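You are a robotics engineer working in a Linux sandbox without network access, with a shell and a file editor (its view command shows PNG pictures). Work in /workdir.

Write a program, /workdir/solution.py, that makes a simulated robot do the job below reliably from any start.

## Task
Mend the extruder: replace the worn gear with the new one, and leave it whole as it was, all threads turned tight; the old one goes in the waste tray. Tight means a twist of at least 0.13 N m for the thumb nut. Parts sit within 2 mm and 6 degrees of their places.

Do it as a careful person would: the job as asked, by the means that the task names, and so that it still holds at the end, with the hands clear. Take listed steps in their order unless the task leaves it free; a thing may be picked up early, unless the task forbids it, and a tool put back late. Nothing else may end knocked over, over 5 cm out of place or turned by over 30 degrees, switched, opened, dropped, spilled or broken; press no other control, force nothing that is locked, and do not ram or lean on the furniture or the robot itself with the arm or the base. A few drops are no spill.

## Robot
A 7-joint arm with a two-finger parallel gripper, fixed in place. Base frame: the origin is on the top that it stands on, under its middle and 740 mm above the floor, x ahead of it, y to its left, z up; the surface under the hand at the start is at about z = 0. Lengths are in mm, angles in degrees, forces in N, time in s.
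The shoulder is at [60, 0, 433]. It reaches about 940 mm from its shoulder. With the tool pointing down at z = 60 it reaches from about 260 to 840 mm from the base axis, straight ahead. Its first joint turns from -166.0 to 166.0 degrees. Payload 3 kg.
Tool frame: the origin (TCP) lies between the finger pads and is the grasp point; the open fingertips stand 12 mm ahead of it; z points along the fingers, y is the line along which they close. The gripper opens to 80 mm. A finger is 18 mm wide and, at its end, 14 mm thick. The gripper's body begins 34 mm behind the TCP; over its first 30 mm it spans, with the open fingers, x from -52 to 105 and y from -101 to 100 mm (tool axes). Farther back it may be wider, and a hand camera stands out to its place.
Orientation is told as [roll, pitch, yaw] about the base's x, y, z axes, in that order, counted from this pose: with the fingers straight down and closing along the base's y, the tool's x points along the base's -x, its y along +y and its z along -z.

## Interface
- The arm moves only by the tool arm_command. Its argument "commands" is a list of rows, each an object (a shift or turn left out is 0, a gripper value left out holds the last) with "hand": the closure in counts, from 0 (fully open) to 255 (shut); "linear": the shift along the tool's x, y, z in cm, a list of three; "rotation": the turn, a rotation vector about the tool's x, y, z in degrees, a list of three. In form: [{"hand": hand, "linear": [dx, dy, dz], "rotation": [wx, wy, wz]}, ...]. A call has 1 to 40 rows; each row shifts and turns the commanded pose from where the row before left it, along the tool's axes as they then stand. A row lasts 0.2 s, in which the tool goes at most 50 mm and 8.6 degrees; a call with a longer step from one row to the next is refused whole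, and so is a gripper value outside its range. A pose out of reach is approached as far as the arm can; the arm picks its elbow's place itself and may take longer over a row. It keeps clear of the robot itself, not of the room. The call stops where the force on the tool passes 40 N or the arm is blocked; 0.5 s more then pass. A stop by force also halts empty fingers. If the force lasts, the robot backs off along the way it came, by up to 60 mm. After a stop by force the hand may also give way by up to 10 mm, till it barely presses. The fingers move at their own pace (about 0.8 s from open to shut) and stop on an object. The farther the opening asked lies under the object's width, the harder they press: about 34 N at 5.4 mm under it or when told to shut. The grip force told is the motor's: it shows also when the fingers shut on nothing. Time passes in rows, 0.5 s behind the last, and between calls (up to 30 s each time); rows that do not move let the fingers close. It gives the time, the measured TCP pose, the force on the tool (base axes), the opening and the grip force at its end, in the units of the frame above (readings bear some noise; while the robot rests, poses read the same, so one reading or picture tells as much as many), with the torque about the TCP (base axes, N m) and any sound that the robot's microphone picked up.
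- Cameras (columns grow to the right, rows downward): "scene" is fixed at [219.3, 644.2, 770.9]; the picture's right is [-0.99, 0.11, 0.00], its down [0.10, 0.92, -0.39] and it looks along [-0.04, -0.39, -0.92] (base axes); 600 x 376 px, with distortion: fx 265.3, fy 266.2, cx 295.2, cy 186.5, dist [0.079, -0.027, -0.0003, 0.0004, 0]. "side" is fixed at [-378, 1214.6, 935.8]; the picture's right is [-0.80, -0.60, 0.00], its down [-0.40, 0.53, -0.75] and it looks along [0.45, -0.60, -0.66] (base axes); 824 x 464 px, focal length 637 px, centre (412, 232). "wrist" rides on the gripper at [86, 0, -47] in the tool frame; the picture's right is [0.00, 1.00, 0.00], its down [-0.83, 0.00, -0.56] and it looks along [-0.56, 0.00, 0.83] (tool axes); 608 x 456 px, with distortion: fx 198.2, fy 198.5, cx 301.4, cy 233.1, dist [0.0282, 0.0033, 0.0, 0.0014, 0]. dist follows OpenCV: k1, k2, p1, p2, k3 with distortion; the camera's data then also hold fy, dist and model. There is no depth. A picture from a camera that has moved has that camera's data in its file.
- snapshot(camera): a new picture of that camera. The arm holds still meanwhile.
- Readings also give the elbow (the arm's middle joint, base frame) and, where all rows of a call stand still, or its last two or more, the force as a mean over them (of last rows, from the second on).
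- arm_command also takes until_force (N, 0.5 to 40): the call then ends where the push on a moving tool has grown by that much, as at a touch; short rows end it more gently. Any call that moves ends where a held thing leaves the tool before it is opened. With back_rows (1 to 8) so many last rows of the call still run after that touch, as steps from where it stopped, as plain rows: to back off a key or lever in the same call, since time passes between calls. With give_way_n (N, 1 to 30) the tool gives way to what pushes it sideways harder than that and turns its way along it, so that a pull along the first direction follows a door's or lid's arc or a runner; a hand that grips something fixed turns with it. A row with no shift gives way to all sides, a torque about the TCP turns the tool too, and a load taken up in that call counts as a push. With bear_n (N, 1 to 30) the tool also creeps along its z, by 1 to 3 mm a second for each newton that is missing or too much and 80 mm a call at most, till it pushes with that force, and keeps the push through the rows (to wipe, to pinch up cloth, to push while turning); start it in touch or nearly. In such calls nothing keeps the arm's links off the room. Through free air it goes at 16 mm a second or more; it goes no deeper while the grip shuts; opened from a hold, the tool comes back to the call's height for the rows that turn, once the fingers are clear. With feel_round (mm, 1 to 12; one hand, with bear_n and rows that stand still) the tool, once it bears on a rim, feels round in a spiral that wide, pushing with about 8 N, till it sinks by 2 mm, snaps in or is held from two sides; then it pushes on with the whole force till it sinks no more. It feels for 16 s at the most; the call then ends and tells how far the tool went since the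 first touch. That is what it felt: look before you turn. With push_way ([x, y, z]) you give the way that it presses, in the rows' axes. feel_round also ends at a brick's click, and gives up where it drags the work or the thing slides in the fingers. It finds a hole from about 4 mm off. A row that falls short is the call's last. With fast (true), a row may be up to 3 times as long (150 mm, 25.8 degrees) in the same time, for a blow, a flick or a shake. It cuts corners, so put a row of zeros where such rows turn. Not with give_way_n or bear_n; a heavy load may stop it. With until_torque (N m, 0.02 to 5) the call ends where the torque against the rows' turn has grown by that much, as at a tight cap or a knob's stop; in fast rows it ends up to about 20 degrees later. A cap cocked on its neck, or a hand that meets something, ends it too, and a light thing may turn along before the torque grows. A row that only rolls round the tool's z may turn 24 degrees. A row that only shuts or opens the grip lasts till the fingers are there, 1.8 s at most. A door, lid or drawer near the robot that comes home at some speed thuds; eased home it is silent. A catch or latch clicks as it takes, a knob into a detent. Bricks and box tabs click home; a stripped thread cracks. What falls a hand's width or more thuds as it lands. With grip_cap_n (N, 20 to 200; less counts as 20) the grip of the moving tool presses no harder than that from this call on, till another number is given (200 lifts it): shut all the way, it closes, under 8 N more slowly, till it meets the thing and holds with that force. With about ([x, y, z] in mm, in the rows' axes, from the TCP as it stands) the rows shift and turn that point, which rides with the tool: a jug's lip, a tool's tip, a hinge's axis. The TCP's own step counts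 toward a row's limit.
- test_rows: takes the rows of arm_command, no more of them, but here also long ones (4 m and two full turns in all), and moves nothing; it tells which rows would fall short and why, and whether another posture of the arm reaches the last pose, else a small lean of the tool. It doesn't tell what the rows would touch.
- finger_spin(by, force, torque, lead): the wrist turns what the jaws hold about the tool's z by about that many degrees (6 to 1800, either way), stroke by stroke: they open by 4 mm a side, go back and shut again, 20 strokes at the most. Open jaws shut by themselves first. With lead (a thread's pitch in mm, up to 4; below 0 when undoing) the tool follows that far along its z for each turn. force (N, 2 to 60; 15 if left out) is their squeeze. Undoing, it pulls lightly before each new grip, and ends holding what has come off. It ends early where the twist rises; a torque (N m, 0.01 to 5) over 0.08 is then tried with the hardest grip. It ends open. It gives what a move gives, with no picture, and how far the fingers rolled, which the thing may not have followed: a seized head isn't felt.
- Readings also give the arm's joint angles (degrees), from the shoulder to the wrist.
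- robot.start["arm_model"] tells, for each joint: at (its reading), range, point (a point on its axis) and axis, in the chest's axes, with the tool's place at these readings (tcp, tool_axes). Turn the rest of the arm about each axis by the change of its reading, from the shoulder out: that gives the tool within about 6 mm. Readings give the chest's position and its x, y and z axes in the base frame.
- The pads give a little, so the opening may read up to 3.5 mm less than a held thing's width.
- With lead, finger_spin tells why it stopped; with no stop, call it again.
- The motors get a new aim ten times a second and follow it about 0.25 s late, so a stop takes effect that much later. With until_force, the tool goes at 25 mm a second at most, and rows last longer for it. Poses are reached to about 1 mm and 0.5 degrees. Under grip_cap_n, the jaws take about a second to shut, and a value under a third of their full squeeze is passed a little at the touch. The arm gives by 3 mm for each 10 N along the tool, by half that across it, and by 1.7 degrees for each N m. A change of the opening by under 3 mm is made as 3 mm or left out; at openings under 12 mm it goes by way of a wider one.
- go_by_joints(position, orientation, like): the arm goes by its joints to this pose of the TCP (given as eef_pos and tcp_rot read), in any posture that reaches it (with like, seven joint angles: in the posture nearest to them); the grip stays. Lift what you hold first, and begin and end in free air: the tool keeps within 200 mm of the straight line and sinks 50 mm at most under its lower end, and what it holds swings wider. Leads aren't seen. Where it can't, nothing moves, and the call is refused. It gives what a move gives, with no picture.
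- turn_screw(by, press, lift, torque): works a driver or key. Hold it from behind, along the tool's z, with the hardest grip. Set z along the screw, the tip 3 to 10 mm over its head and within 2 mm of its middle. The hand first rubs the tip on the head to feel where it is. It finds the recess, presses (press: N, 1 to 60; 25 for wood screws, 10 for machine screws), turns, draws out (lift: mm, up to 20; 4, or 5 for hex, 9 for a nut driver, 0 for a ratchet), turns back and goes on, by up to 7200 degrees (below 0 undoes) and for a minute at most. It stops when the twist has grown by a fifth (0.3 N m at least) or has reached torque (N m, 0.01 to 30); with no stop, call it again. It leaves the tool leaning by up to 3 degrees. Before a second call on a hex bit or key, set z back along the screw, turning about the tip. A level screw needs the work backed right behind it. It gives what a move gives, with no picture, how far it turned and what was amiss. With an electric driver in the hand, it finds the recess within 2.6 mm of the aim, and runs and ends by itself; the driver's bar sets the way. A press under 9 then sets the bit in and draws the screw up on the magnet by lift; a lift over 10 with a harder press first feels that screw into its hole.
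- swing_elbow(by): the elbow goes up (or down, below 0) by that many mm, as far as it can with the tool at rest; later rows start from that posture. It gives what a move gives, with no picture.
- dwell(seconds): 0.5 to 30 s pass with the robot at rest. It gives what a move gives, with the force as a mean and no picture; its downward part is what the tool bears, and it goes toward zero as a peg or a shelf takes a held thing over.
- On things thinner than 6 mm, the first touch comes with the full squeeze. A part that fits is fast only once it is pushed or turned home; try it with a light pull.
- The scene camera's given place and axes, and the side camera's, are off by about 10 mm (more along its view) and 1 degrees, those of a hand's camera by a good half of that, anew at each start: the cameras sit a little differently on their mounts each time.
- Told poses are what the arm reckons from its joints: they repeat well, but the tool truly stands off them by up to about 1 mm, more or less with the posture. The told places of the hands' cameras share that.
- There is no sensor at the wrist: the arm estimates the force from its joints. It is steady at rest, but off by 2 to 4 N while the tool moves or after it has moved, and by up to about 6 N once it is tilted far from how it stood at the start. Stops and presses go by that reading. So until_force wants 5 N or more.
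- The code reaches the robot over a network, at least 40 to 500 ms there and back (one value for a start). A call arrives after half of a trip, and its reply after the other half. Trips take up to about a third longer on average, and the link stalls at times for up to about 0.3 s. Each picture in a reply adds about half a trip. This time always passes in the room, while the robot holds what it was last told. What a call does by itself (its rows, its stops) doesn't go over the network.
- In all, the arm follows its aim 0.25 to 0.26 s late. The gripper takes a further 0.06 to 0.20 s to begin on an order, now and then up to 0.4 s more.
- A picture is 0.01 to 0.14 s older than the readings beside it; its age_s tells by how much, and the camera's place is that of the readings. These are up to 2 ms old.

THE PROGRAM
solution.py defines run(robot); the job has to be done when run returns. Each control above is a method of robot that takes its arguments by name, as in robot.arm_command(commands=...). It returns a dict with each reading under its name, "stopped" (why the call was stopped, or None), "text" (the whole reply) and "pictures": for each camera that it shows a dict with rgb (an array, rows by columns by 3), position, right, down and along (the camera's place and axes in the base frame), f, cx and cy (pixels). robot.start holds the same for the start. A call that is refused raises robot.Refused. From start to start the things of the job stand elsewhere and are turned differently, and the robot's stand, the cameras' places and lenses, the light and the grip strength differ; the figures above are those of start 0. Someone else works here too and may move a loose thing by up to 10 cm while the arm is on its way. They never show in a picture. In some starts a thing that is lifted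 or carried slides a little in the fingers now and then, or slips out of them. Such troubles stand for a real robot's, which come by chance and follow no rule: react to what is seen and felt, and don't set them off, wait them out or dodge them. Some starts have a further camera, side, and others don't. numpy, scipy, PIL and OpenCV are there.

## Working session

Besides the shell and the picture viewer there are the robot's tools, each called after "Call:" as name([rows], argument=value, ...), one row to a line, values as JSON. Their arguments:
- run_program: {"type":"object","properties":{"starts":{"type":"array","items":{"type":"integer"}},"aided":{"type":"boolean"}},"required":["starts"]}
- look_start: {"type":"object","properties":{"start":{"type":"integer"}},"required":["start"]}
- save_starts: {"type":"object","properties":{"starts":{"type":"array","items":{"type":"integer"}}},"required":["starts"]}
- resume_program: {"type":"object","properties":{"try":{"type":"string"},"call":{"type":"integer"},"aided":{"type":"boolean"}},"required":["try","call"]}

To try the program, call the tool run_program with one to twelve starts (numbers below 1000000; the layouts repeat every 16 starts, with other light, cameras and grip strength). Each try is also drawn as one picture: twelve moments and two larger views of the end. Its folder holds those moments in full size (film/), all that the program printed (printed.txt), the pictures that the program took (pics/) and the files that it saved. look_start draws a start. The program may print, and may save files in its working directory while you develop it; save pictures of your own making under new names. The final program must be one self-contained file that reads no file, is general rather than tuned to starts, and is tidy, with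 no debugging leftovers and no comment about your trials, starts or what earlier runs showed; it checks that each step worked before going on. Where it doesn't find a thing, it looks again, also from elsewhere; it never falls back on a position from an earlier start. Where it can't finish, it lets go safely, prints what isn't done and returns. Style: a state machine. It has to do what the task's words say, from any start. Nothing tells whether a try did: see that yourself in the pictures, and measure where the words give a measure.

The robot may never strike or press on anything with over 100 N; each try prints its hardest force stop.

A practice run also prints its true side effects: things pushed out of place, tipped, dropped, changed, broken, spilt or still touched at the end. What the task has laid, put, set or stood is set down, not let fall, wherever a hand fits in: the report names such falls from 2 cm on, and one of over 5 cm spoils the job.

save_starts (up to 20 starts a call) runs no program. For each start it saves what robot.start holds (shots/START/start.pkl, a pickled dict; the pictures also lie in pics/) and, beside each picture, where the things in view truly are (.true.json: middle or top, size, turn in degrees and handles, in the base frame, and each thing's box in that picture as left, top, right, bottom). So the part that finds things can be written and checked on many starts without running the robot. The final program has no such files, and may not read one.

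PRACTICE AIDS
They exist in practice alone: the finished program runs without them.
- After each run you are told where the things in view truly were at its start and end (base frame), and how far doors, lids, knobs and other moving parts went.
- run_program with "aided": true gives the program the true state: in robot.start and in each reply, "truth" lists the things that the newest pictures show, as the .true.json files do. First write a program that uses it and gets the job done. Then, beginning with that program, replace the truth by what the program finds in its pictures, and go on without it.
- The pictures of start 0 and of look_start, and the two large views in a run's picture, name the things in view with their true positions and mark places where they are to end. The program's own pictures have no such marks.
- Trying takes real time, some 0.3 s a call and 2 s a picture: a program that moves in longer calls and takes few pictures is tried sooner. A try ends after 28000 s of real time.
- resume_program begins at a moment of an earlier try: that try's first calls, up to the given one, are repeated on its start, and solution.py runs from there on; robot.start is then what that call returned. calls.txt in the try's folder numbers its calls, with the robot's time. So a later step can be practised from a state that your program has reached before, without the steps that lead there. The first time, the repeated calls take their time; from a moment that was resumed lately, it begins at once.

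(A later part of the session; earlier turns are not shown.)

Call:
run_program(starts=[101,113,104,106,107,108,109,110,111,103], aided=false)

```text
start 101: the program ran to its end; ended at 1135 s after 257 calls; force stops 0; side effects: none; picture: runs/026_start101/film.png
truly, at the start (base frame, mm): new gear middle [285.0, 88.0, 11.0], turned 94.0 degrees; gear cover middle [466.0, 206.0, 91.0], turned -135.0 degrees; thumb nut middle [513.0, 252.0, 102.0], turned -135.0 degrees; thumb nut middle [419.0, 159.0, 102.0], turned -135.0 degrees; feed knob middle [455.0, 194.0, 105.0], turned -135.0 degrees; worn gear middle [479.0, 219.0, 75.0], turned -128.0 degrees; scrap top [664.0, 361.0, 4.0], turned -135.0 degrees; geared extruder middle [462.0, 209.0, 53.0], turned -135.0 degrees; leaflet middle [704.0, 62.0, 133.0], turned -136.0 degrees; waste tray middle [664.0, 361.0, 13.0], turned -135.0 degrees
truly, at the end (base frame, mm): new gear middle [477.0, 220.0, 75.0], turned 98.0 degrees; gear cover middle [465.0, 207.0, 91.0], turned -134.0 degrees; thumb nut middle [510.0, 254.0, 102.0], turned 8.0 degrees; thumb nut middle [418.0, 159.0, 102.0], turned 8.0 degrees; feed knob middle [453.0, 195.0, 105.0], turned -134.0 degrees; worn gear middle [664.0, 362.0, 15.0], turned -127.0 degrees; scrap top [664.0, 361.0, 4.0], turned -135.0 degrees; geared extruder middle [461.0, 210.0, 53.0], turned -134.0 degrees; leaflet middle [704.0, 62.0, 133.0], turned -136.0 degrees; waste tray middle [664.0, 361.0, 13.0], turned -135.0 degrees
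The new gear is in, the extruder is together again and the worn gear is in the waste tray.

start 113: the program ran to its end; ended at 1322 s after 368 calls; force stops 0; side effects: none; picture: runs/026_start113/film.png
truly, at the start (base frame, mm): new gear middle [306.0, 122.0, 11.0], turned 108.0 degrees; gear cover middle [501.0, 170.0, 91.0], turned -135.0 degrees; thumb nut middle [548.0, 217.0, 102.0], turned -135.0 degrees; thumb nut middle [455.0, 124.0, 102.0], turned -135.0 degrees; feed knob middle [490.0, 159.0, 105.0], turned -135.0 degrees; worn gear middle [514.0, 183.0, 75.0], turned -128.0 degrees; scrap top [699.0, 326.0, 4.0], turned -135.0 degrees; leaflet middle [611.0, -65.0, 133.0], turned -138.0 degrees; geared extruder middle [498.0, 174.0, 53.0], turned -135.0 degrees
truly, at the end (base frame, mm): new gear middle [512.0, 184.0, 75.0], turned 113.0 degrees; gear cover middle [500.0, 172.0, 91.0], turned -135.0 degrees; thumb nut middle [546.0, 218.0, 102.0], turned 11.0 degrees; thumb nut middle [453.0, 124.0, 102.0], turned -16.0 degrees; feed knob middle [488.0, 160.0, 105.0], turned 136.0 degrees; worn gear middle [701.0, 327.0, 15.0], turned -127.0 degrees; scrap top [699.0, 326.0, 4.0], turned -135.0 degrees; geared extruder middle [496.0, 175.0, 53.0], turned -135.0 degrees; leaflet middle [611.0, -65.0, 133.0], turned -138.0 degrees; waste tray middle [699.0, 326.0, 13.0], turned -135.0 degrees
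LINE_UP: the feed knob slipped out of the fingers
The new gear is in, the extruder is together again and the worn gear is in the waste tray.

start 104: the program ran to its end; ended at 1280 s after 344 calls; force stops 0; side effects: none; picture: runs/026_start104/film.png
truly, at the start (base frame, mm): new gear middle [353.0, 292.0, 11.0], turned 62.0 degrees; gear cover middle [284.0, 475.0, 91.0], turned -90.0 degrees; thumb nut middle [284.0, 541.0, 102.0], turned -90.0 degrees; thumb nut middle [284.0, 409.0, 102.0], turned -90.0 degrees; feed knob middle [284.0, 459.0, 105.0], turned -90.0 degrees; worn gear middle [284.0, 493.0, 75.0], turned -82.0 degrees; scrap top [314.0, 725.0, 4.0], turned -90.0 degrees; geared extruder middle [279.0, 475.0, 53.0], turned -90.0 degrees
truly, at the end (base frame, mm): new gear middle [281.0, 493.0, 75.0], turned 53.0 degrees; gear cover middle [281.0, 475.0, 91.0], turned -90.0 degrees; thumb nut middle [281.0, 540.0, 102.0], turned 50.0 degrees; thumb nut middle [281.0, 408.0, 102.0], turned 23.0 degrees; feed knob middle [281.0, 458.0, 105.0], turned -90.0 degrees; worn gear middle [308.0, 709.0, 15.0], turned -82.0 degrees; scrap top [314.0, 725.0, 4.0], turned -90.0 degrees; geared extruder middle [276.0, 474.0, 53.0], turned -90.0 degrees; leaflet middle [547.0, 478.0, 133.0], turned -82.0 degrees; waste tray middle [314.0, 725.0, 13.0], turned -90.0 degrees
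TIGHTEN: the thumb nut is not tight yet
The new gear is in, the extruder is together again and the worn gear is in the waste tray.

start 106: the program ran to its end; ended at 1093 s after 280 calls; force stops 0; side effects: none; picture: runs/026_start106/film.png
truly, at the start (base frame, mm): new gear middle [143.0, 321.0, 11.0], turned 127.0 degrees; gear cover middle [184.0, 525.0, 91.0], turned -90.0 degrees; thumb nut middle [184.0, 591.0, 102.0], turned -90.0 degrees; thumb nut middle [184.0, 459.0, 102.0], turned -90.0 degrees; feed knob middle [184.0, 509.0, 105.0], turned -90.0 degrees; worn gear middle [184.0, 543.0, 75.0], turned -82.0 degrees; scrap top [214.0, 775.0, 4.0], turned -90.0 degrees; geared extruder middle [179.0, 525.0, 53.0], turned -90.0 degrees
truly, at the end (base frame, mm): new gear middle [183.0, 543.0, 75.0], turned 97.0 degrees; gear cover middle [182.0, 525.0, 91.0], turned -90.0 degrees; thumb nut middle [183.0, 591.0, 102.0], turned 41.0 degrees; thumb nut middle [183.0, 459.0, 102.0], turned 13.0 degrees; feed knob middle [183.0, 509.0, 105.0], turned -90.0 degrees; worn gear middle [209.0, 750.0, 15.0], turned -80.0 degrees; scrap top [214.0, 773.0, 4.0], turned -90.0 degrees; geared extruder middle [178.0, 525.0, 53.0], turned -90.0 degrees; leaflet middle [412.0, 480.0, 133.0], turned -101.0 degrees; waste tray middle [214.0, 773.0, 13.0], turned -90.0 degrees
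PARK: the thumb nut slipped out of the fingers
The new gear is in, the extruder is together again and the worn gear is in the waste tray.

start 107: the program ran to its end; ended at 1070 s after 257 calls; force stops 0; side effects: none; picture: runs/026_start107/film.png
truly, at the start (base frame, mm): new gear middle [142.0, 385.0, 11.0], turned -154.0 degrees; gear cover middle [284.0, 475.0, 91.0], turned -90.0 degrees; thumb nut middle [284.0, 541.0, 102.0], turned -90.0 degrees; thumb nut middle [284.0, 409.0, 102.0], turned -90.0 degrees; feed knob middle [284.0, 459.0, 105.0], turned -90.0 degrees; worn gear middle [284.0, 493.0, 75.0], turned -82.0 degrees; scrap top [314.0, 725.0, 4.0], turned -90.0 degrees; geared extruder middle [279.0, 475.0, 53.0], turned -90.0 degrees; leaflet middle [526.0, 551.0, 133.0], turned -95.0 degrees
truly, at the end (base frame, mm): new gear middle [283.0, 493.0, 75.0], turned -142.0 degrees; gear cover middle [283.0, 475.0, 91.0], turned -90.0 degrees; thumb nut middle [282.0, 541.0, 102.0], turned 42.0 degrees; thumb nut middle [283.0, 409.0, 102.0], turned 55.0 degrees; feed knob middle [282.0, 459.0, 105.0], turned -90.0 degrees; worn gear middle [306.0, 709.0, 15.0], turned -82.0 degrees; scrap top [314.0, 725.0, 4.0], turned -90.0 degrees; geared extruder middle [277.0, 475.0, 53.0], turned -90.0 degrees; leaflet middle [526.0, 551.0, 133.0], turned -95.0 degrees; waste tray middle [314.0, 725.0, 13.0], turned -90.0 degrees
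The new gear is in, the extruder is together again and the worn gear is in the waste tray.

start 108: the program ran to its end; ended at 536 s after 112 calls; force stops 0; side effects: none; picture: runs/026_start108/film.png
truly, at the start (base frame, mm): new gear middle [418.0, 108.0, 11.0], turned 21.0 degrees; gear cover middle [607.0, 206.0, 91.0], turned -135.0 degrees; thumb nut middle [654.0, 252.0, 102.0], turned -135.0 degrees; thumb nut middle [561.0, 159.0, 102.0], turned -135.0 degrees; feed knob middle [596.0, 194.0, 105.0], turned -135.0 degrees; worn gear middle [620.0, 219.0, 75.0], turned -128.0 degrees; scrap top [805.0, 361.0, 4.0], turned -135.0 degrees; leaflet middle [730.0, 2.0, 133.0], turned -147.0 degrees; geared extruder middle [604.0, 209.0, 53.0], turned -135.0 degrees
truly, at the end (base frame, mm): new gear middle [418.0, 108.0, 11.0], turned 21.0 degrees; gear cover middle [626.0, 499.0, 5.0], turned -135.0 degrees; thumb nut middle [411.0, 288.0, 7.0], turned 39.0 degrees; thumb nut middle [526.0, 401.0, 7.0], turned 37.0 degrees; feed knob middle [470.0, 343.0, 9.0], turned -135.0 degrees; worn gear middle [342.0, 218.0, 11.0], turned -129.0 degrees; scrap top [805.0, 361.0, 4.0], turned -135.0 degrees; geared extruder middle [602.0, 210.0, 53.0], turned -135.0 degrees
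DISCARD: the waste tray is out of reach
DISCARD: the waste tray is out of reach
DISCARD: the waste tray is out of reach
DISCARD: the waste tray is out of reach
DISCARD: the waste tray is out of reach
DISCARD: the waste tray is out of reach
Not done: the feed knob is not fitted.
Not done: the thumb nut is not fitted.
Not done: the thumb nut is not fitted.
Not done: the gear cover is not fitted.
Not done: the worn gear is not in the waste tray.
Not done: the new gear is not fitted.

start 109: the program ran to its end; ended at 861 s after 305 calls; force stops 0; side effects: none; picture: runs/026_start109/film.png
truly, at the start (base frame, mm): new gear middle [15.0, 309.0, 11.0], turned -81.0 degrees; gear cover middle [184.0, 525.0, 91.0], turned -90.0 degrees; thumb nut middle [184.0, 591.0, 102.0], turned -90.0 degrees; thumb nut middle [184.0, 459.0, 102.0], turned -90.0 degrees; feed knob middle [184.0, 509.0, 105.0], turned -90.0 degrees; worn gear middle [184.0, 543.0, 75.0], turned -82.0 degrees; scrap top [214.0, 775.0, 4.0], turned -90.0 degrees; leaflet middle [419.0, 467.0, 133.0], turned -85.0 degrees
truly, at the end (base frame, mm): new gear middle [-11.0, 345.0, 11.0], turned -75.0 degrees; gear cover middle [-12.0, 766.0, 5.0], turned -90.0 degrees; thumb nut middle [-12.0, 445.0, 7.0], turned 85.0 degrees; thumb nut middle [-10.0, 606.0, 7.0], turned 86.0 degrees; feed knob middle [-11.0, 526.0, 9.0], turned -90.0 degrees; worn gear middle [208.0, 750.0, 15.0], turned -81.0 degrees; scrap top [214.0, 773.0, 4.0], turned -90.0 degrees; waste tray middle [214.0, 773.0, 13.0], turned -90.0 degrees; geared extruder middle [178.0, 525.0, 53.0], turned -90.0 degrees; leaflet middle [419.0, 467.0, 133.0], turned -85.0 degrees
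SEEK: the new gear was not found
SEEK: the new gear was not found
SEEK: the new gear was not found
SEEK: the new gear was not found
SEEK: the new gear was not found
SEEK: the new gear was not found
Not done: the feed knob is not fitted.
Not done: the thumb nut is not fitted.
Not done: the thumb nut is not fitted.
Not done: the gear cover is not fitted.
Not done: the new gear is not fitted.

start 110: the program ran to its end; ended at 1197 s after 338 calls; force stops 0; side effects: none; picture: runs/026_start110/film.png
truly, at the start (base frame, mm): new gear middle [45.0, 305.0, 11.0], turned 1.0 degrees; gear cover middle [134.0, 475.0, 91.0], turned -90.0 degrees; thumb nut middle [134.0, 541.0, 102.0], turned -90.0 degrees; thumb nut middle [134.0, 409.0, 102.0], turned -90.0 degrees; feed knob middle [134.0, 459.0, 105.0], turned -90.0 degrees; worn gear middle [134.0, 493.0, 75.0], turned -82.0 degrees; scrap top [164.0, 725.0, 4.0], turned -90.0 degrees; geared extruder middle [129.0, 475.0, 53.0], turned -90.0 degrees
truly, at the end (base frame, mm): new gear middle [-61.0, 355.0, 11.0], turned 0.0 degrees; gear cover middle [-136.0, 515.0, 5.0], turned -90.0 degrees; thumb nut middle [-62.0, 634.0, 7.0], turned -92.0 degrees; thumb nut middle [-61.0, 555.0, 7.0], turned -165.0 degrees; feed knob middle [-60.0, 475.0, 9.0], turned -90.0 degrees; worn gear middle [164.0, 726.0, 15.0], turned -82.0 degrees; scrap top [164.0, 725.0, 4.0], turned -90.0 degrees; waste tray middle [164.0, 725.0, 13.0], turned -90.0 degrees; geared extruder middle [129.0, 475.0, 53.0], turned -90.0 degrees; leaflet middle [355.0, 352.0, 133.0], turned -84.0 degrees
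SEEK: the new gear was not found
SEEK: the arm was stopped: stopped in row 4: the arm was blocked (forearm on something outside); the commanded pose is now the measured one
SEEK: the new gear was not found
SEEK: the arm was stopped: stopped in row 4: the arm was blocked (forearm on something outside); the commanded pose is now the measured one
SEEK: the new gear was not found
SEEK: the new gear was not found
Not done: the feed knob is not fitted.
Not done: the thumb nut is not fitted.
Not done: the thumb nut is not fitted.
Not done: the gear cover is not fitted.
Not done: the new gear is not fitted.

start 111: the program ran to its end; ended at 1099 s after 258 calls; force stops 0; side effects: none; picture: runs/026_start111/film.png
truly, at the start (base frame, mm): new gear middle [237.0, 298.0, 11.0], turned -71.0 degrees; gear cover middle [234.0, 475.0, 91.0], turned -90.0 degrees; thumb nut middle [234.0, 541.0, 102.0], turned -90.0 degrees; thumb nut middle [234.0, 409.0, 102.0], turned -90.0 degrees; feed knob middle [234.0, 459.0, 105.0], turned -90.0 degrees; worn gear middle [234.0, 493.0, 75.0], turned -82.0 degrees; scrap top [264.0, 725.0, 4.0], turned -90.0 degrees; geared extruder middle [229.0, 475.0, 53.0], turned -90.0 degrees; waste tray middle [264.0, 725.0, 13.0], turned -90.0 degrees; leaflet middle [451.0, 340.0, 133.0], turned -96.0 degrees
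truly, at the end (base frame, mm): new gear middle [232.0, 493.0, 75.0], turned -68.0 degrees; gear cover middle [232.0, 475.0, 91.0], turned -90.0 degrees; thumb nut middle [232.0, 541.0, 102.0], turned 49.0 degrees; thumb nut middle [232.0, 409.0, 102.0], turned 50.0 degrees; feed knob middle [232.0, 459.0, 105.0], turned -90.0 degrees; worn gear middle [264.0, 726.0, 15.0], turned -82.0 degrees; scrap top [264.0, 725.0, 4.0], turned -90.0 degrees; geared extruder middle [227.0, 475.0, 53.0], turned -90.0 degrees; leaflet middle [451.0, 340.0, 133.0], turned -96.0 degrees; waste tray middle [264.0, 725.0, 13.0], turned -90.0 degrees
The new gear is in, the extruder is together again and the worn gear is in the waste tray.

start 103: the program ran to its end; ended at 1042 s after 253 calls; force stops 0; side effects: none; picture: runs/026_start103/film.png
truly, at the start (base frame, mm): new gear middle [243.0, 357.0, 11.0], turned -107.0 degrees; gear cover middle [234.0, 525.0, 91.0], turned -90.0 degrees; thumb nut middle [234.0, 591.0, 102.0], turned -90.0 degrees; thumb nut middle [234.0, 459.0, 102.0], turned -90.0 degrees; feed knob middle [234.0, 509.0, 105.0], turned -90.0 degrees; worn gear middle [234.0, 543.0, 75.0], turned -82.0 degrees; scrap top [264.0, 775.0, 4.0], turned -90.0 degrees; geared extruder middle [229.0, 525.0, 53.0], turned -90.0 degrees
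truly, at the end (base frame, mm): new gear middle [232.0, 543.0, 75.0], turned -98.0 degrees; gear cover middle [232.0, 525.0, 91.0], turned -90.0 degrees; thumb nut middle [232.0, 591.0, 102.0], turned 50.0 degrees; thumb nut middle [232.0, 459.0, 102.0], turned 57.0 degrees; feed knob middle [232.0, 509.0, 105.0], turned -90.0 degrees; worn gear middle [256.0, 750.0, 15.0], turned -81.0 degrees; scrap top [264.0, 774.0, 4.0], turned -90.0 degrees; geared extruder middle [227.0, 525.0, 53.0], turned -90.0 degrees; leaflet middle [439.0, 432.0, 133.0], turned -93.0 degrees; waste tray middle [264.0, 774.0, 13.0], turned -90.0 degrees
The new gear is in, the extruder is together again and the worn gear is in the waste tray.
```

```bash
cd /workdir; cp solution.py dev/solution_026.py; rm -rf dev/src_026; cp -r src dev/src_026
```

```text
(no output)
```

```bash
cd /workdir; ls; ls dev src; wc -l src/*.py; ls runs | tail -20
```

```text
dev
pics
runs
shots
solution.py
src
start0
v
dev:
base.py
beige.pkl
build.sh
cal010.pkl
col.py
cut.sh
drop.py
e1.py
e10.py
e11.py
e12.py
e2.py
e3.py
e4.py
e5.py
e6.py
e7.py
e8.py
e9.py
ed.py
final.py
flip.py
geo.py
header.txt
hook.py
last.sh
lg.sh
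lib.py
sheet.py
slides.py
solution_018.py
solution_020.py
solution_026.py
src_018
src_020
src_026
st.sh
t1.py
t10.py
t11.py
t12.py
t13.py
t14.py
t15.py
t16.py
t17.py
t18.py
t19.py
t2.py
t20.py
t21.py
t22.py
t23.py
t24.py
t25.py
t26.py
t27.py
t28.py
t29.py
t3.py
t30.py
t31.py
t32.py
t33.py
t34.py
t35.py
t36.py
t37.py
t38.py
t39.py
t4.py
t40.py
t41.py
t5.py
t6.py
t7.py
t8.py
t9.py
wrap.py

src:
10_geometry.py
20_shapes.py
25_parts.py
30_vision.py
35_finding.py
40_arm.py
50_room.py
55_planning.py
60_job.py
70_steps.py
  102 src/10_geometry.py
  108 src/20_shapes.py
  138 src/25_parts.py
  328 src/30_vision.py
  136 src/35_finding.py
  164 src/40_arm.py
  106 src/50_room.py
  144 src/55_planning.py
  262 src/60_job.py
  433 src/70_steps.py
 1921 total
020_start9
021_start1
021_start2
021_start5
022_start1
022_start4
023_start1
024_start1
025_start1
025_start5
026_start101
026_start103
026_start104
026_start106
026_start107
026_start108
026_start109
026_start110
026_start111
026_start113
```

```bash
cd /workdir; cat src/10_geometry.py src/20_shapes.py src/25_parts.py
```

```text
import copy
import itertools
import math
from collections import Counter
from dataclasses import dataclass
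from enum import Enum, auto

import cv2
import numpy as np
from scipy.optimize import least_squares
from scipy.spatial.transform import Rotation


# ---------------------------------------------------------------- poses (4 x 4, mm, degrees)

DOWN = np.diag([-1.0, 1.0, -1.0, 1.0])


def shift(x=0.0, y=0.0, z=0.0):
    pose = np.eye(4)
    pose[:3, 3] = x, y, z
    return pose


def turn(x=0.0, y=0.0, z=0.0):
    pose = np.eye(4)
    pose[:3, :3] = Rotation.from_rotvec([x, y, z], degrees=True).as_matrix()
    return pose


def twist(six):
    return shift(*six[:3]) @ turn(*six[3:])


def inverse(pose):
    return np.linalg.inv(pose)


def apply(pose, points):
    return np.asarray(points, float) @ pose[:3, :3].T + pose[:3, 3]


def place(pose):
    return pose[:3, 3].copy()


def heading(pose):
    """The turn about the vertical, read from the y axis so that it suits tool and part alike."""
    return math.degrees(math.atan2(-pose[0, 1], pose[1, 1]))


def tilt(pose):
    return math.degrees(math.acos(np.clip(pose[2, 2], -1, 1)))


def rotation_vector(pose):
    return Rotation.from_matrix(pose[:3, :3]).as_rotvec(degrees=True)


def apart(a, b):
    """The level distance between two poses."""
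    return length((place(a) - place(b))[:2])


def alike(a, b, distance, angle):
    return length(place(a) - place(b)) < distance and length(rotation_vector(inverse(a) @ b)) < angle


def lifted(pose, height):
    """The same pose, raised to a height if it is lower."""
    return shift(z=max(height - place(pose)[2], 0)) @ pose


def wrap(angle, period=360.0):
    return (angle + period / 2) % period - period / 2


def azimuth(vector):
    return math.degrees(math.atan2(vector[1], vector[0]))


def upright(point, yaw=0.0):
    return shift(*point) @ turn(z=yaw)


def level(pose):
    """The same place and heading, standing straight on the table."""
    return upright((*place(pose)[:2], 0), heading(pose))


def pointing_down(point, yaw):
    return upright(point, yaw) @ DOWN


def length(vector):
    return float(np.linalg.norm(vector))


def ramp(value, low, high):
    return np.clip((value - low) / (high - low), 0, 1)


# ---------------------------------------------------------------- shapes

def ring(radius, z, x=0.0, y=0.0, count=36):
    angles = np.linspace(0, 2 * math.pi, count, endpoint=False)
    return np.column_stack([x + radius * np.cos(angles), y + radius * np.sin(angles), np.full(count, z)])


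def drum(radius, foot, top, x=0.0, y=0.0):
    return np.vstack([ring(radius, foot, x, y), ring(radius, top, x, y)])


def slab(half_x, half_y, foot, top, corner=0.5):
    rounding = drum(corner, foot, top)
    rounding[:, :2] += np.sign(rounding[:, :2] + 1e-9) * [half_x - corner, half_y - corner]
    return rounding


def box(xs, ys, zs):
    return np.array([[x, y, z] for x in xs for y in ys for z in zs], float)


class Outline:
    """The silhouette of a convex solid of one colour; without a colour it only hides things."""

    def __init__(self, corners, colour=None):
        self.corners, self.colour = corners, colour

    def moved(self, pose):
        return Outline(apply(pose, self.corners), self.colour)


class Rim:
    """A round mark or hole on a face, seen only from the side that the face is on."""

    def __init__(self, corners, colour, facing=(0, 0, 1)):
        self.corners, self.colour, self.facing = corners, colour, np.array(facing, float)

    def moved(self, pose):
        return Rim(apply(pose, self.corners), self.colour, pose[:3, :3] @ self.facing)

    def faces(self, eye):
        way = eye - self.corners.mean(axis=0)
        return self.facing @ way > 0.25 * length(way)


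class Marks:
    """Points at which a picture has to show one colour."""

    def __init__(self, corners, colour):
        self.corners, self.colour = np.array(corners, float), colour

    def moved(self, pose):
        return Marks(apply(pose, self.corners), self.colour)


class Block:
    """A solid box, given by its spans in the frame of a pose."""

    def __init__(self, xs, ys, zs, pose=np.eye(4)):
        spans = np.array([xs, ys, zs], float)
        self.pose, self.half = pose @ shift(*spans.mean(axis=1)), np.ptp(spans, axis=1) / 2

    def moved(self, pose):
        block = copy.copy(self)
        block.pose = pose @ self.pose
        return block

    @property
    def top(self):
        return self.pose[2, 3] + np.abs(self.pose[2, :3]) @ self.half

    @property
    def foot(self):
        return 2 * self.pose[2, 3] - self.top

    def bears(self, pose, overhang=5.0):
        """Whether a pose lies over the block."""
        return (np.abs(apply(inverse(self.pose), place(pose)))[:2] <= self.half[:2] + overhang).all()


def separation(blocks, others):
    """The least gap between two sets of blocks, by their separating axes; below 0 if they overlap."""
    relative = inverse(np.array([block.pose for block in blocks]))[:, None] @ np.array([block.pose for block in others])
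    turns, offsets = relative[..., :3, :3], relative[..., None, :3, 3]
    edges = turns.swapaxes(-1, -2)
    crossed = np.cross(np.eye(3)[:, None], edges[:, :, None]).reshape(len(blocks), len(others), 9, 3)
    axes = np.concatenate([np.broadcast_to(np.eye(3), edges.shape), edges, crossed], axis=2)
    spans = (np.abs(axes) * np.array([block.half for block in blocks])[:, None, None]
             + np.abs(axes @ turns) * np.array([block.half for block in others])[:, None]).sum(axis=3)
    gaps = (np.abs((axes * offsets).sum(axis=3)) - spans - 1e-3) / np.maximum(np.linalg.norm(axes, axis=3), 1e-9)
    return float(gaps.max(axis=2).min())


def moved(shapes, pose):
    return [shape.moved(pose) for shape in shapes]


def finger_shapes(opening):
    """What the hand hides from its own camera, in the tool frame."""
    inner = opening / 2
    shapes = []
    for side in (-1, 1):
        tip = box((-10, 10), (side * (inner + 0.5), side * (inner + 15)), (-10, 12.5))
        root = box((-13, 13), (side * (inner + 8), side * (inner + 36)), (-45, -40))
        shapes += [Outline(tip), Outline(np.vstack([tip[tip[:, 2] < 0] + [0, side * 3, 0], root]))]
    return shapes + [Outline(box((-20, 24), (-100, 100), (-70, -43)))]


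# ---------------------------------------------------------------- the things of the job

@dataclass(frozen=True)
class Waist:
    """A place at which a part can be gripped: its width, and from what height to what height it runs."""
    width: float
    foot: float
    top: float


@dataclass(frozen=True)
class Kind:
    """A sort of loose part. Its frame lies in the middle of its foot."""
    name: str
    size: tuple
    shapes: list          # what is fitted to pictures; the last one is its main outline
    cues: list            # the patches that it shows as: colour, height, length and width
    waists: list          # the first is for fitting it, the last for turning it over
    entry: float          # over its seat, where it meets its pin or stud
    play: tuple           # how it can shift and turn between the fingers
    double: np.ndarray    # the turn after which its outline looks much the same
    tells: list           # the marks by which that turn shows
    period: float = 0.0   # the least turn after which it fits again; 0 for round parts
    toothed: bool = False

    @property
    def middle(self):
        return shift(z=self.size[2] / 2)

    @property
    def grip_height(self):
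        """Of the TCP over its foot, in the grip for fitting it."""
        return self.waists[0].foot + TIP_ROOM + TIP

    def solid(self, colour=None, teeth=25.5):
        """Its rough silhouette."""
        if self.toothed:
            return [Outline(drum(teeth, 0, 11.2), colour), Outline(drum(12.9, 11.2, 21.7), colour)]
        return [Outline(self.shapes[-1].corners, colour)]

    def lowest(self, pose):
        return min(apply(pose, shape.corners)[:, 2].min() for shape in self.solid())

    def block(self, pose):
        x, y, z = self.size
        return Block((-x / 2, x / 2), (-y / 2, y / 2), (0, z), pose)

    def core(self, pose):
        """A block that lies well within it."""
        x, y = (np.array(self.size[:2]) - self.size[1]) / 2 + 0.33 * self.waists[0].width
        return Block((-x, x), (-y, y), (2.5, self.size[2] - 2.5), pose)


def turned_over(height):
    return shift(z=height) @ turn(x=180)


def gear_kind(name, colour, root, tip):
    tooth = np.vstack([box((20.9,), (-root, root), (0, 11.2)), box((tip,), (-0.3, 0.3), (0, 11.2))])
    shapes = [Outline(apply(turn(z=angle), tooth), colour) for angle in range(0, 360, 15)]
    shapes += [Outline(drum(12.9, 11.2, 21.7), colour), Outline(drum(21.2, 0, 11.2), colour)]
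    return Kind(name, (51, 51, 22), shapes, [(colour, 11, 51, 51)], [Waist(25.0, 10.9, 21.7), Waist(2 * tip - 1.5, 0, 15)],
                entry=28.5, play=(0, 0, 3, 0, 0, 6), double=turned_over(11.2), tells=[Rim(ring(4.0, 0), "dim", BELOW)],
                period=15.0, toothed=True)


TIP = 12.0              # from the TCP to the fingertips
TIP_ROOM = 1.8          # left between the fingertips and what is under them
BELOW = (0, 0, -1)

KNOB = Kind("feed knob", (26, 26, 17), [Outline(np.vstack([drum(12.65, 0.3, 14.8), ring(10.65, 16.7)]), "yellow")],
            [("yellow", 8, 26, 26)], [Waist(25.0, 0, 14.8)], entry=10.5, play=(0.2, 0.2, 3, 0, 0, 0),
            double=turned_over(16.5), tells=[Rim(ring(2.7, 0), "dim", BELOW)])
NUT_COLLAR = Rim(ring(6.8, 0), "brass", BELOW)
NUT = Kind("thumb nut", (22, 22, 14), [Rim(ring(4.75, 14), "brass"), NUT_COLLAR, Outline(drum(10.7, 1.0, 13.6), "soot")],
           [("black", 7, 22, 22), ("brass", 12, 11, 5)], [Waist(21.2, 0, 13.6)], entry=11.5, play=(0.2, 0.2, 3, 0, 0, 0),
           double=turned_over(14.6), tells=[NUT_COLLAR])
COVER_HOLES = [Rim(ring(radius, 9, x), "not teal") for x, radius in ((66, 3.5), (16, 3.3), (-18, 4.2), (-66, 3.5))]
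COVER = Kind("gear cover", (156, 36, 9), COVER_HOLES + [Outline(slab(78.1, 18.1, 0, 9, corner=8.8), "teal")],
             [("teal", 5, 156, 36)], [Waist(35.0, 0, 9)], entry=20.5, play=(3, 0.5, 3, 0.5, 2, 0.5),
             double=turn(z=180), tells=COVER_HOLES, period=360.0)
WORN_GEAR = gear_kind("worn gear", "beige", root=0.8, tip=24.0)
NEW_GEAR = gear_kind("new gear", "orange", root=1.3, tip=25.3)

# The extruder's frame lies on the table under the cover's middle, with x toward the knob.
KNOB_SEAT = shift(16, 0, 96)
NUT_SEATS = [shift(66, 0, 95.5), shift(-66, 0, 95.5)]
COVER_SEAT = shift(0, 0, 86.5)
GEAR_SEAT = shift(-18, 0, 64) @ turn(z=7.5)

STUDS = [Outline(drum(radius, foot, 106.4, x), "not teal") for x, radius, foot in ((66, 3, 86.5), (-66, 3, 86.5), (16, 2.5, 77))]
POSTS = [Outline(drum(7.7, 62, 86.3, x), "teal") for x in (66, -66)]
PINION = Outline(drum(12.5, 62, 77, x=16))
HOT_END = Outline(np.vstack([apply(shift(-23, 0, 53) @ turn(x=90), drum(10.5, 20, 64)), [[-23, -71, 53]]]))
BEAM = Outline(slab(77.7, 21.5, 47.5, 60.3, corner=2), "teal")
PLATE = Outline(slab(109.7, 59.8, 1.7, 7.1, corner=1), "shade")
BODY_MARKS = [Marks(box((-72, -50, 36, 50, 72), (-14, 14), (60,)), "teal"),
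              Marks(box((-102, -60, 60, 102), (-53, 53), (7,)), "grey"),
              Marks(np.vstack([box((-120, 120), (-50, 0, 50), (0,)), box((-95, 95), (-72, 72), (0,))]), "pale")]
TOP_MARKS = [Marks(box((-76, -48, -34, -4, 38, 48, 76), (-12, 12), (95,)), "teal"),
             Marks(ring(6, 110, x=16, count=6), "yellow"),
             Marks(ring(8, 106, x=66, count=8), "black"), Marks(ring(8, 106, x=-66, count=8), "black")]
PLATE_BLOCK = Block((-110, 110), (-60, 60), (0, 7.8))
BEAM_BLOCK = Block((-78, 78), (-22, 22), (47, 60.5))
COVER_BLOCK = Block((-78, 78), (-18, 18), (86.5, 95.5))
HOT_END_BLOCK = Block((-33, -13), (-53, -22), (43, 62.5))
BODY_BLOCKS = [PLATE_BLOCK, BEAM_BLOCK, HOT_END_BLOCK, Block((-32, -14), (-70, -53), (47, 59.5)),
               Block((-5, 37), (-21, 21), (0, 47)), Block((-71, -43), (-21, 21), (0, 47)),
               Block((58, 74), (-8, 8), (60, 86.5)), Block((-74, -58), (-8, 8), (60, 86.5)), Block((4, 28), (-12, 12), (60, 77))]
BODY_BLOCKS += [Block((x - 3, x + 3), (-3, 3), (60, top)) for x, top in ((66, 107), (-66, 107), (16, 107), (-18, 93))]

TRAY = [Outline(np.vstack([slab(57.7, 47.6, 0.5, 1, corner=5), slab(59.2, 49.4, 23.2, 24.2, corner=5)]), "red")]
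TRAY_FLOOR = Block((-55, 55), (-45, 45), (0, 4))
TRAY_BLOCKS = ([TRAY_FLOOR] + [Block(xs, (-50, 50), (0, 25)) for xs in ((-60, -55), (55, 60))]
               + [Block((-60, 60), ys, (0, 25)) for ys in ((-50, -45), (45, 50))])

# The leaflet's frame lies in the middle of its lower edge; its board leans back toward y.
BOARD = turn(x=63)
LEAFLET = moved([Outline(box((-212, 212), (0, 302), (0,)))], BOARD)
LEAFLET_ICONS = moved([Marks([[-115, 131, 0], [-151, 76, 0], [135, 73, 0]], "yellow")], BOARD)
LEAFLET_MARKS = LEAFLET_ICONS + moved([
    Marks([[-64, 203, 0], [-50, 212, 0], [-37, 203, 0], [-16, 260, 0]], "orange"),
    Marks(box((95, 155), (66, 80), (0,)), "teal"),
    Marks(box((63, 150, 187), (42, 104), (0,)), "black"),
    Marks([[-80, 65, 0], [5, 35, 0], [30, 56, 0], [-130, 172, 0], [-182, 190, 0]], "dark"),
    Marks([[47, 100, 0], [47, 35, 0], [150, 27, 0], [80, 27, 0], [202, 70, 0], [-120, 100, 0], [-60, 30, 0]], "pale"),
], BOARD)
LEAFLET_BLOCK = Block((-212, 212), (0, 302), (-140, 0), BOARD)

# The extruder stands along the table, with the leaflet and then the wall behind it.
WORK_AREA = Block((-500, 500), (-480, 230), (-50, 0))
WALL = Block((-900, 900), (310, 600), (0, 900))

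TABLE_TOP = Block((-2000, 2000), (-2000, 2000), (-50, 0))
ROBOT_STAND = [Block((-215, 150), (-135, 218), (0, 100)), Block((-215, -70), (-135, 218), (0, 900))]
SHOULDER = np.array([60.0, 0.0, 433.0])
```

```bash
cd /workdir; cat src/40_arm.py src/50_room.py
```

```text
# ---------------------------------------------------------------- the arm

class Setback(Exception):
    """A step did not work out."""


class OutOfReach(Setback):
    """The arm fell short of a pose."""


WRIST_MIDDLE = -45.0     # the last joint turns 164 degrees to either side of this reading
WRIST_PLAY = 145.0
UPPER_ARM, FOREARM, FOREARM_KINK = 327.0, 393.0, 12.0
TURNING_RADIUS = 340.0   # nearer to the robot than this, the hand cannot turn freely
GRIPPER = [Block((-26, 26), (-101, 101), (-55, -34)), Block((-32, 32), (-101, 101), (-145, -50)),
           Block((-52, -26), (-18, 18), (-145, -36)), Block((-48, 48), (-48, 48), (-260, -100)),
           Block((26, 68), (-16, 16), (-145, -60)), Block((68, 106), (-16, 16), (-145, -34))]
WRIST = Block((-58, 58), (-130, 130), (-58, 58))


def wrist_frame(tool):
    """The tool's frame, moved to the arm's wrist and turned so that x points from the flange to it."""
    toward_shoulder = tool[:3, :3].T @ ((SHOULDER - place(tool)) * [1, 1, 0])
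    return tool @ turn(z=azimuth(toward_shoulder)) @ shift(88, 0, -207)


def suits_arm(tool):
    """Whether a pose is within the arm's length and the last joint's range, and a lean does not bend the wrist backward."""
    last_joint = azimuth(place(tool) - SHOULDER) - heading(tool)
    to_wrist = place(wrist_frame(tool)) - SHOULDER
    reach = length(to_wrist)
    if abs(wrap(last_joint - WRIST_MIDDLE)) > WRIST_PLAY or not 120 < reach < UPPER_ARM + FOREARM - 4:
        return False
    at_wrist = math.acos((reach ** 2 + FOREARM ** 2 - UPPER_ARM ** 2) / (2 * reach * FOREARM))
    forearm_slope = math.degrees(at_wrist - math.asin(to_wrist[2] / reach)) + FOREARM_KINK
    tool_slope = azimuth((tool[:2, 2] @ to_wrist[:2] / length(to_wrist[:2]), -tool[2, 2]))
    return tilt(tool @ DOWN) < 5 or tool_slope > forearm_slope + 5


def ascent(tool, height):
    """The corners of the way up from a pose: out along leaning fingers, straight up, and away from the robot."""
    if place(tool)[2] < 45 and tilt(tool @ DOWN) > 25:
        tool = tool @ shift(z=-45)
    way = (place(tool) - SHOULDER) * [1, 1, 0]
    headroom = np.interp(length(way), (180, 240, 300), (60, 95, 125))
    if length(way) > TURNING_RADIUS or height < headroom:
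        return [tool, lifted(tool, height)]
    return [tool, lifted(tool, headroom), shift(*way * (TURNING_RADIUS / length(way) - 1)) @ lifted(tool, height)]


def body_blocks(tool):
    """The gripper without its fingers, the camera and the wrist, with the tool at a pose."""
    return moved(GRIPPER, tool) + [WRIST.moved(wrist_frame(tool))]


def finger_blocks(tool, opening):
    return [Block((-10.5, 10.5), (side * opening / 2, side * (opening / 2 + thick)), zs, tool)
            for side in (-1, 1) for thick, zs in ((16, (-10, TIP)), (28, (-34, -10)))]


def hand_blocks(tool, opening=80.0):
    return body_blocks(tool) + finger_blocks(tool, opening)


def tip_depth(up):
    """How far the fingertips stand out from the TCP, against a direction given in the tool's axes."""
    return TIP * abs(up[2]) + 9 * abs(up[0])


def closure(opening):
    return int(round(255 * (1 - np.clip(opening, 0, 80) / 80)))


def rest(count):
    return [{"linear": [0, 0, 0]} for _ in range(count)]


class Arm:
    """Moves the tool from its measured pose to given poses, and looks through the hand camera."""

    def __init__(self, robot):
        self.robot, self.reply = robot, robot.start
        self.mount = self.told_mount = inverse(self.tool) @ told_camera(robot.start["pictures"]["wrist"])

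    @property
    def tool(self):
        pose = shift(*self.reply["eef_pos"])
        pose[:3, :3] = Rotation.from_euler("xyz", self.reply["tcp_rot"], degrees=True).as_matrix()
        return pose @ DOWN

    @property
    def opening(self):
        return float(self.reply["grip_width"])

    @property
    def fell_short(self):
        return any(key.startswith("out of reach") for key in self.reply)

    @property
    def wound_up(self):
        """Turning the hand close to the robot can turn the forearm over, which leaves the wrist little room."""
        return abs(self.reply["joint angles"][4]) > 100

    def holds(self, part):
        return abs(self.opening - part.waist.width) < 3.5 and self.reply["finger_force"] > 5

    def call(self, control, **arguments):
        """Returns why the call was stopped, or None."""
        self.reply = getattr(self.robot, control)(**{key: value for key, value in arguments.items() if value is not None})
        return self.reply["stopped"]

    def look(self, camera="wrist"):
        picture = self.robot.snapshot(camera=camera)["pictures"][camera]
        if camera != "wrist":
            return View(picture, told_camera(picture))
        return View(picture, self.tool @ self.mount, self.tool, self.opening)

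    def path(self, start, goal, step, turn_step):
        """Poses along the straight line between two poses, turning the way that the last joint has room for."""
        joint = self.reply["joint angles"][6] + wrap(azimuth(place(goal) - SHOULDER) - azimuth(place(start) - SHOULDER))
        swing = wrap(heading(goal) - heading(start))
        swing = min((swing - 360, swing, swing + 360), key=lambda angle: abs(joint - angle - WRIST_MIDDLE))
        lean = rotation_vector(inverse(turn(z=swing) @ start) @ goal)
        way = place(goal) - place(start)
        count = math.ceil(max(length(way) / step, (abs(swing) + length(lean)) / turn_step, 1))
        return [upright(place(start) + way * t, swing * t) @ shift(*-place(start)) @ start @ turn(*lean * t)
                for t in np.linspace(0, 1, count + 1)]

    def rows(self, goals, step, turn_step=8.0):
        poses = [self.tool]
        for goal in goals:
            poses += self.path(poses[-1], goal, step, turn_step)[1:]
        steps = [inverse(before) @ after for before, after in zip(poses, poses[1:])]
        return [{"linear": (place(pose) / 10).tolist(), "rotation": rotation_vector(pose).tolist()} for pose in steps]

    def run_rows(self, rows, **options):
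        for first in range(0, len(rows), 40):
            stopped = self.call("arm_command", commands=rows[first:first + 40], **options)
            if stopped or self.fell_short:
                return stopped
        return None

    def go(self, goal, step=30.0, opening=None, **options):
        """Goes to a pose and comes to rest there. Returns why it stopped short, or None."""
        rows = self.rows([goal], step) + rest(3)
        if opening is not None:
            rows[0]["hand"] = closure(opening)
        return self.run_rows(rows, **options)

    def go_afresh(self, goal):
        """Goes to a pose by the joints, ending with the elbow up and the forearm straight."""
        bearing = azimuth(place(goal) - SHOULDER)
        last_joint = WRIST_MIDDLE + wrap(bearing - heading(goal) - WRIST_MIDDLE)
        angles = Rotation.from_matrix((goal @ DOWN)[:3, :3]).as_euler("xyz", degrees=True)
        return self.call("go_by_joints", position=place(goal).tolist(), orientation=angles.tolist(),
                         like=[bearing, 0, 0, 140, 0, 40, last_joint])

    def set_fingers(self, opening):
        self.run_rows([{"hand": closure(opening)}] + rest(2))

    def reaches(self, goals):
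        return not self.robot.test_rows(commands=self.rows(goals, 400, 45)).get("would fall short")


# ---------------------------------------------------------------- what is known of the workplace

class Where(Enum):
    SEAT = auto()       # home in the extruder
    LOOSE = auto()      # on its pin or stud, but not home
    HAND = auto()
    PARKED = auto()     # standing on the free table
    FALLEN = auto()     # anywhere else, at a known pose
    LOST = auto()
    TRAY = auto()


class Part:
    def __init__(self, kind, seat, where):
        self.kind, self.seat, self.where = kind, seat, where
        self.pose = np.eye(4)      # in the base frame, where it was last known off the extruder
        self.grip = np.eye(4)      # in the tool frame, while it is held
        self.waist = kind.waists[0]
        self.rise = 0.0            # over its seat, while it is mounted
        self.regrip = False        # it is held too badly to be fitted

    @property
    def mounted(self):
        return self.where in (Where.SEAT, Where.LOOSE)

    @property
    def lying(self):
        return self.where in (Where.PARKED, Where.FALLEN)

    def mounted_shapes(self):
        """What it adds to the extruder's looks; only a seated smooth part has a sure outline."""
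        if self.where is Where.SEAT and not self.kind.toothed:
            return moved(self.kind.shapes[-1:], self.seat)
        lift = self.kind.entry if self.where is Where.LOOSE else 0
        return moved([Outline(np.vstack([shape.corners, shape.corners + [0, 0, lift]])) for shape in self.kind.solid()], self.seat)


class Room:
    def __init__(self):
        self.extruder = self.leaflet = self.tray = None
        self.knob = Part(KNOB, KNOB_SEAT, Where.SEAT)
        self.nuts = [Part(NUT, seat, Where.SEAT) for seat in NUT_SEATS]
        self.cover = Part(COVER, COVER_SEAT, Where.SEAT)
        self.worn = Part(WORN_GEAR, GEAR_SEAT, Where.SEAT)
        self.new = Part(NEW_GEAR, GEAR_SEAT, Where.LOST)
        self.parts = [self.knob, *self.nuts, self.cover, self.worn, self.new]

    @property
    def held(self):
        return next((part for part in self.parts if part.where is Where.HAND), None)

    def pose_of(self, part):
        return self.extruder @ shift(z=part.rise) @ part.seat if part.mounted else part.pose

    def extruder_shapes(self, without=None):
        """The extruder as it is now, in its own frame, from the top down."""
        def shapes_of(parts):
            return [shape for part in parts if part.mounted and part is not without for shape in part.mounted_shapes()]

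        bare = [] if self.cover.mounted else STUDS + POSTS
        return shapes_of(self.parts[:4]) + bare + shapes_of(self.parts[4:]) + [PINION, HOT_END, BEAM, PLATE]

    def held_shapes(self, view):
        return moved(self.held.kind.solid(), view.tool @ self.held.grip) if self.held and view.tool is not None else []

    def hiders(self, view, over=0.0, without=None):
        """What may stand before things at a height, or is printed to look like them."""
        shapes = moved(self.extruder_shapes(without)[:-1], self.extruder)
        shapes += [shape for part in self.parts if part.lying and part is not without for shape in moved(part.kind.solid(), part.pose)]
        taller = [shape for shape in shapes if shape.corners[:, 2].max() > over + 2]
        return self.held_shapes(view) + taller + ([] if self.leaflet is None else moved(LEAFLET, self.leaflet))

    @property
    def work_area(self):
        return WORK_AREA.moved(level(self.extruder))

    def floors(self):
        """The blocks on whose tops a part can come to lie."""
        on_extruder = moved([PLATE_BLOCK, HOT_END_BLOCK, COVER_BLOCK if self.cover.mounted else BEAM_BLOCK], self.extruder)
        return [self.work_area] + on_extruder + ([] if self.tray is None else [TRAY_FLOOR.moved(self.tray)])

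    def obstacles(self, without=None):
        """All that stands on and about the table."""
        blocks = ROBOT_STAND + [part.kind.block(self.pose_of(part)) for part in self.parts
                                if (part.mounted or part.lying) and part is not without and self.extruder is not None]
        for pose, own in ((self.extruder, BODY_BLOCKS + [WALL]), (self.leaflet, [LEAFLET_BLOCK]), (self.tray, TRAY_BLOCKS)):
            blocks += [] if pose is None else moved(own, pose)
        return blocks

    def clearance(self, blocks, without=None):
        return separation(blocks, self.obstacles(without) + [TABLE_TOP])

    def find_fallen(self, part, views, wanted):
        """The pose and score of what looks most like a part, at places for which wanted(pose) holds."""
        kind, found = part.kind, []
        for floor in self.floors() if views else ():
            hiders, places = self.hiders(views[0], floor.top, without=part), []
            for standing in itertools.chain(*(sightings(view, kind, floor, hiders) for view in views)):
                if wanted(standing) and all(apart(standing, other) > 10 for other in places):
                    places.append(standing)
                    found += [((pose, hiders), score) for pose, score in fit_fallen(views, kind, standing, hiders) if score > FAINT_FIT]
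        for (pose, hiders), score in sorted(found, key=lambda result: -result[1]):
            pose = right_way_round(views, kind, pose, hiders)
            if self.clearance([kind.core(pose)], without=part) > 0:
                return pose, score
        return np.eye(4), 0.0
```

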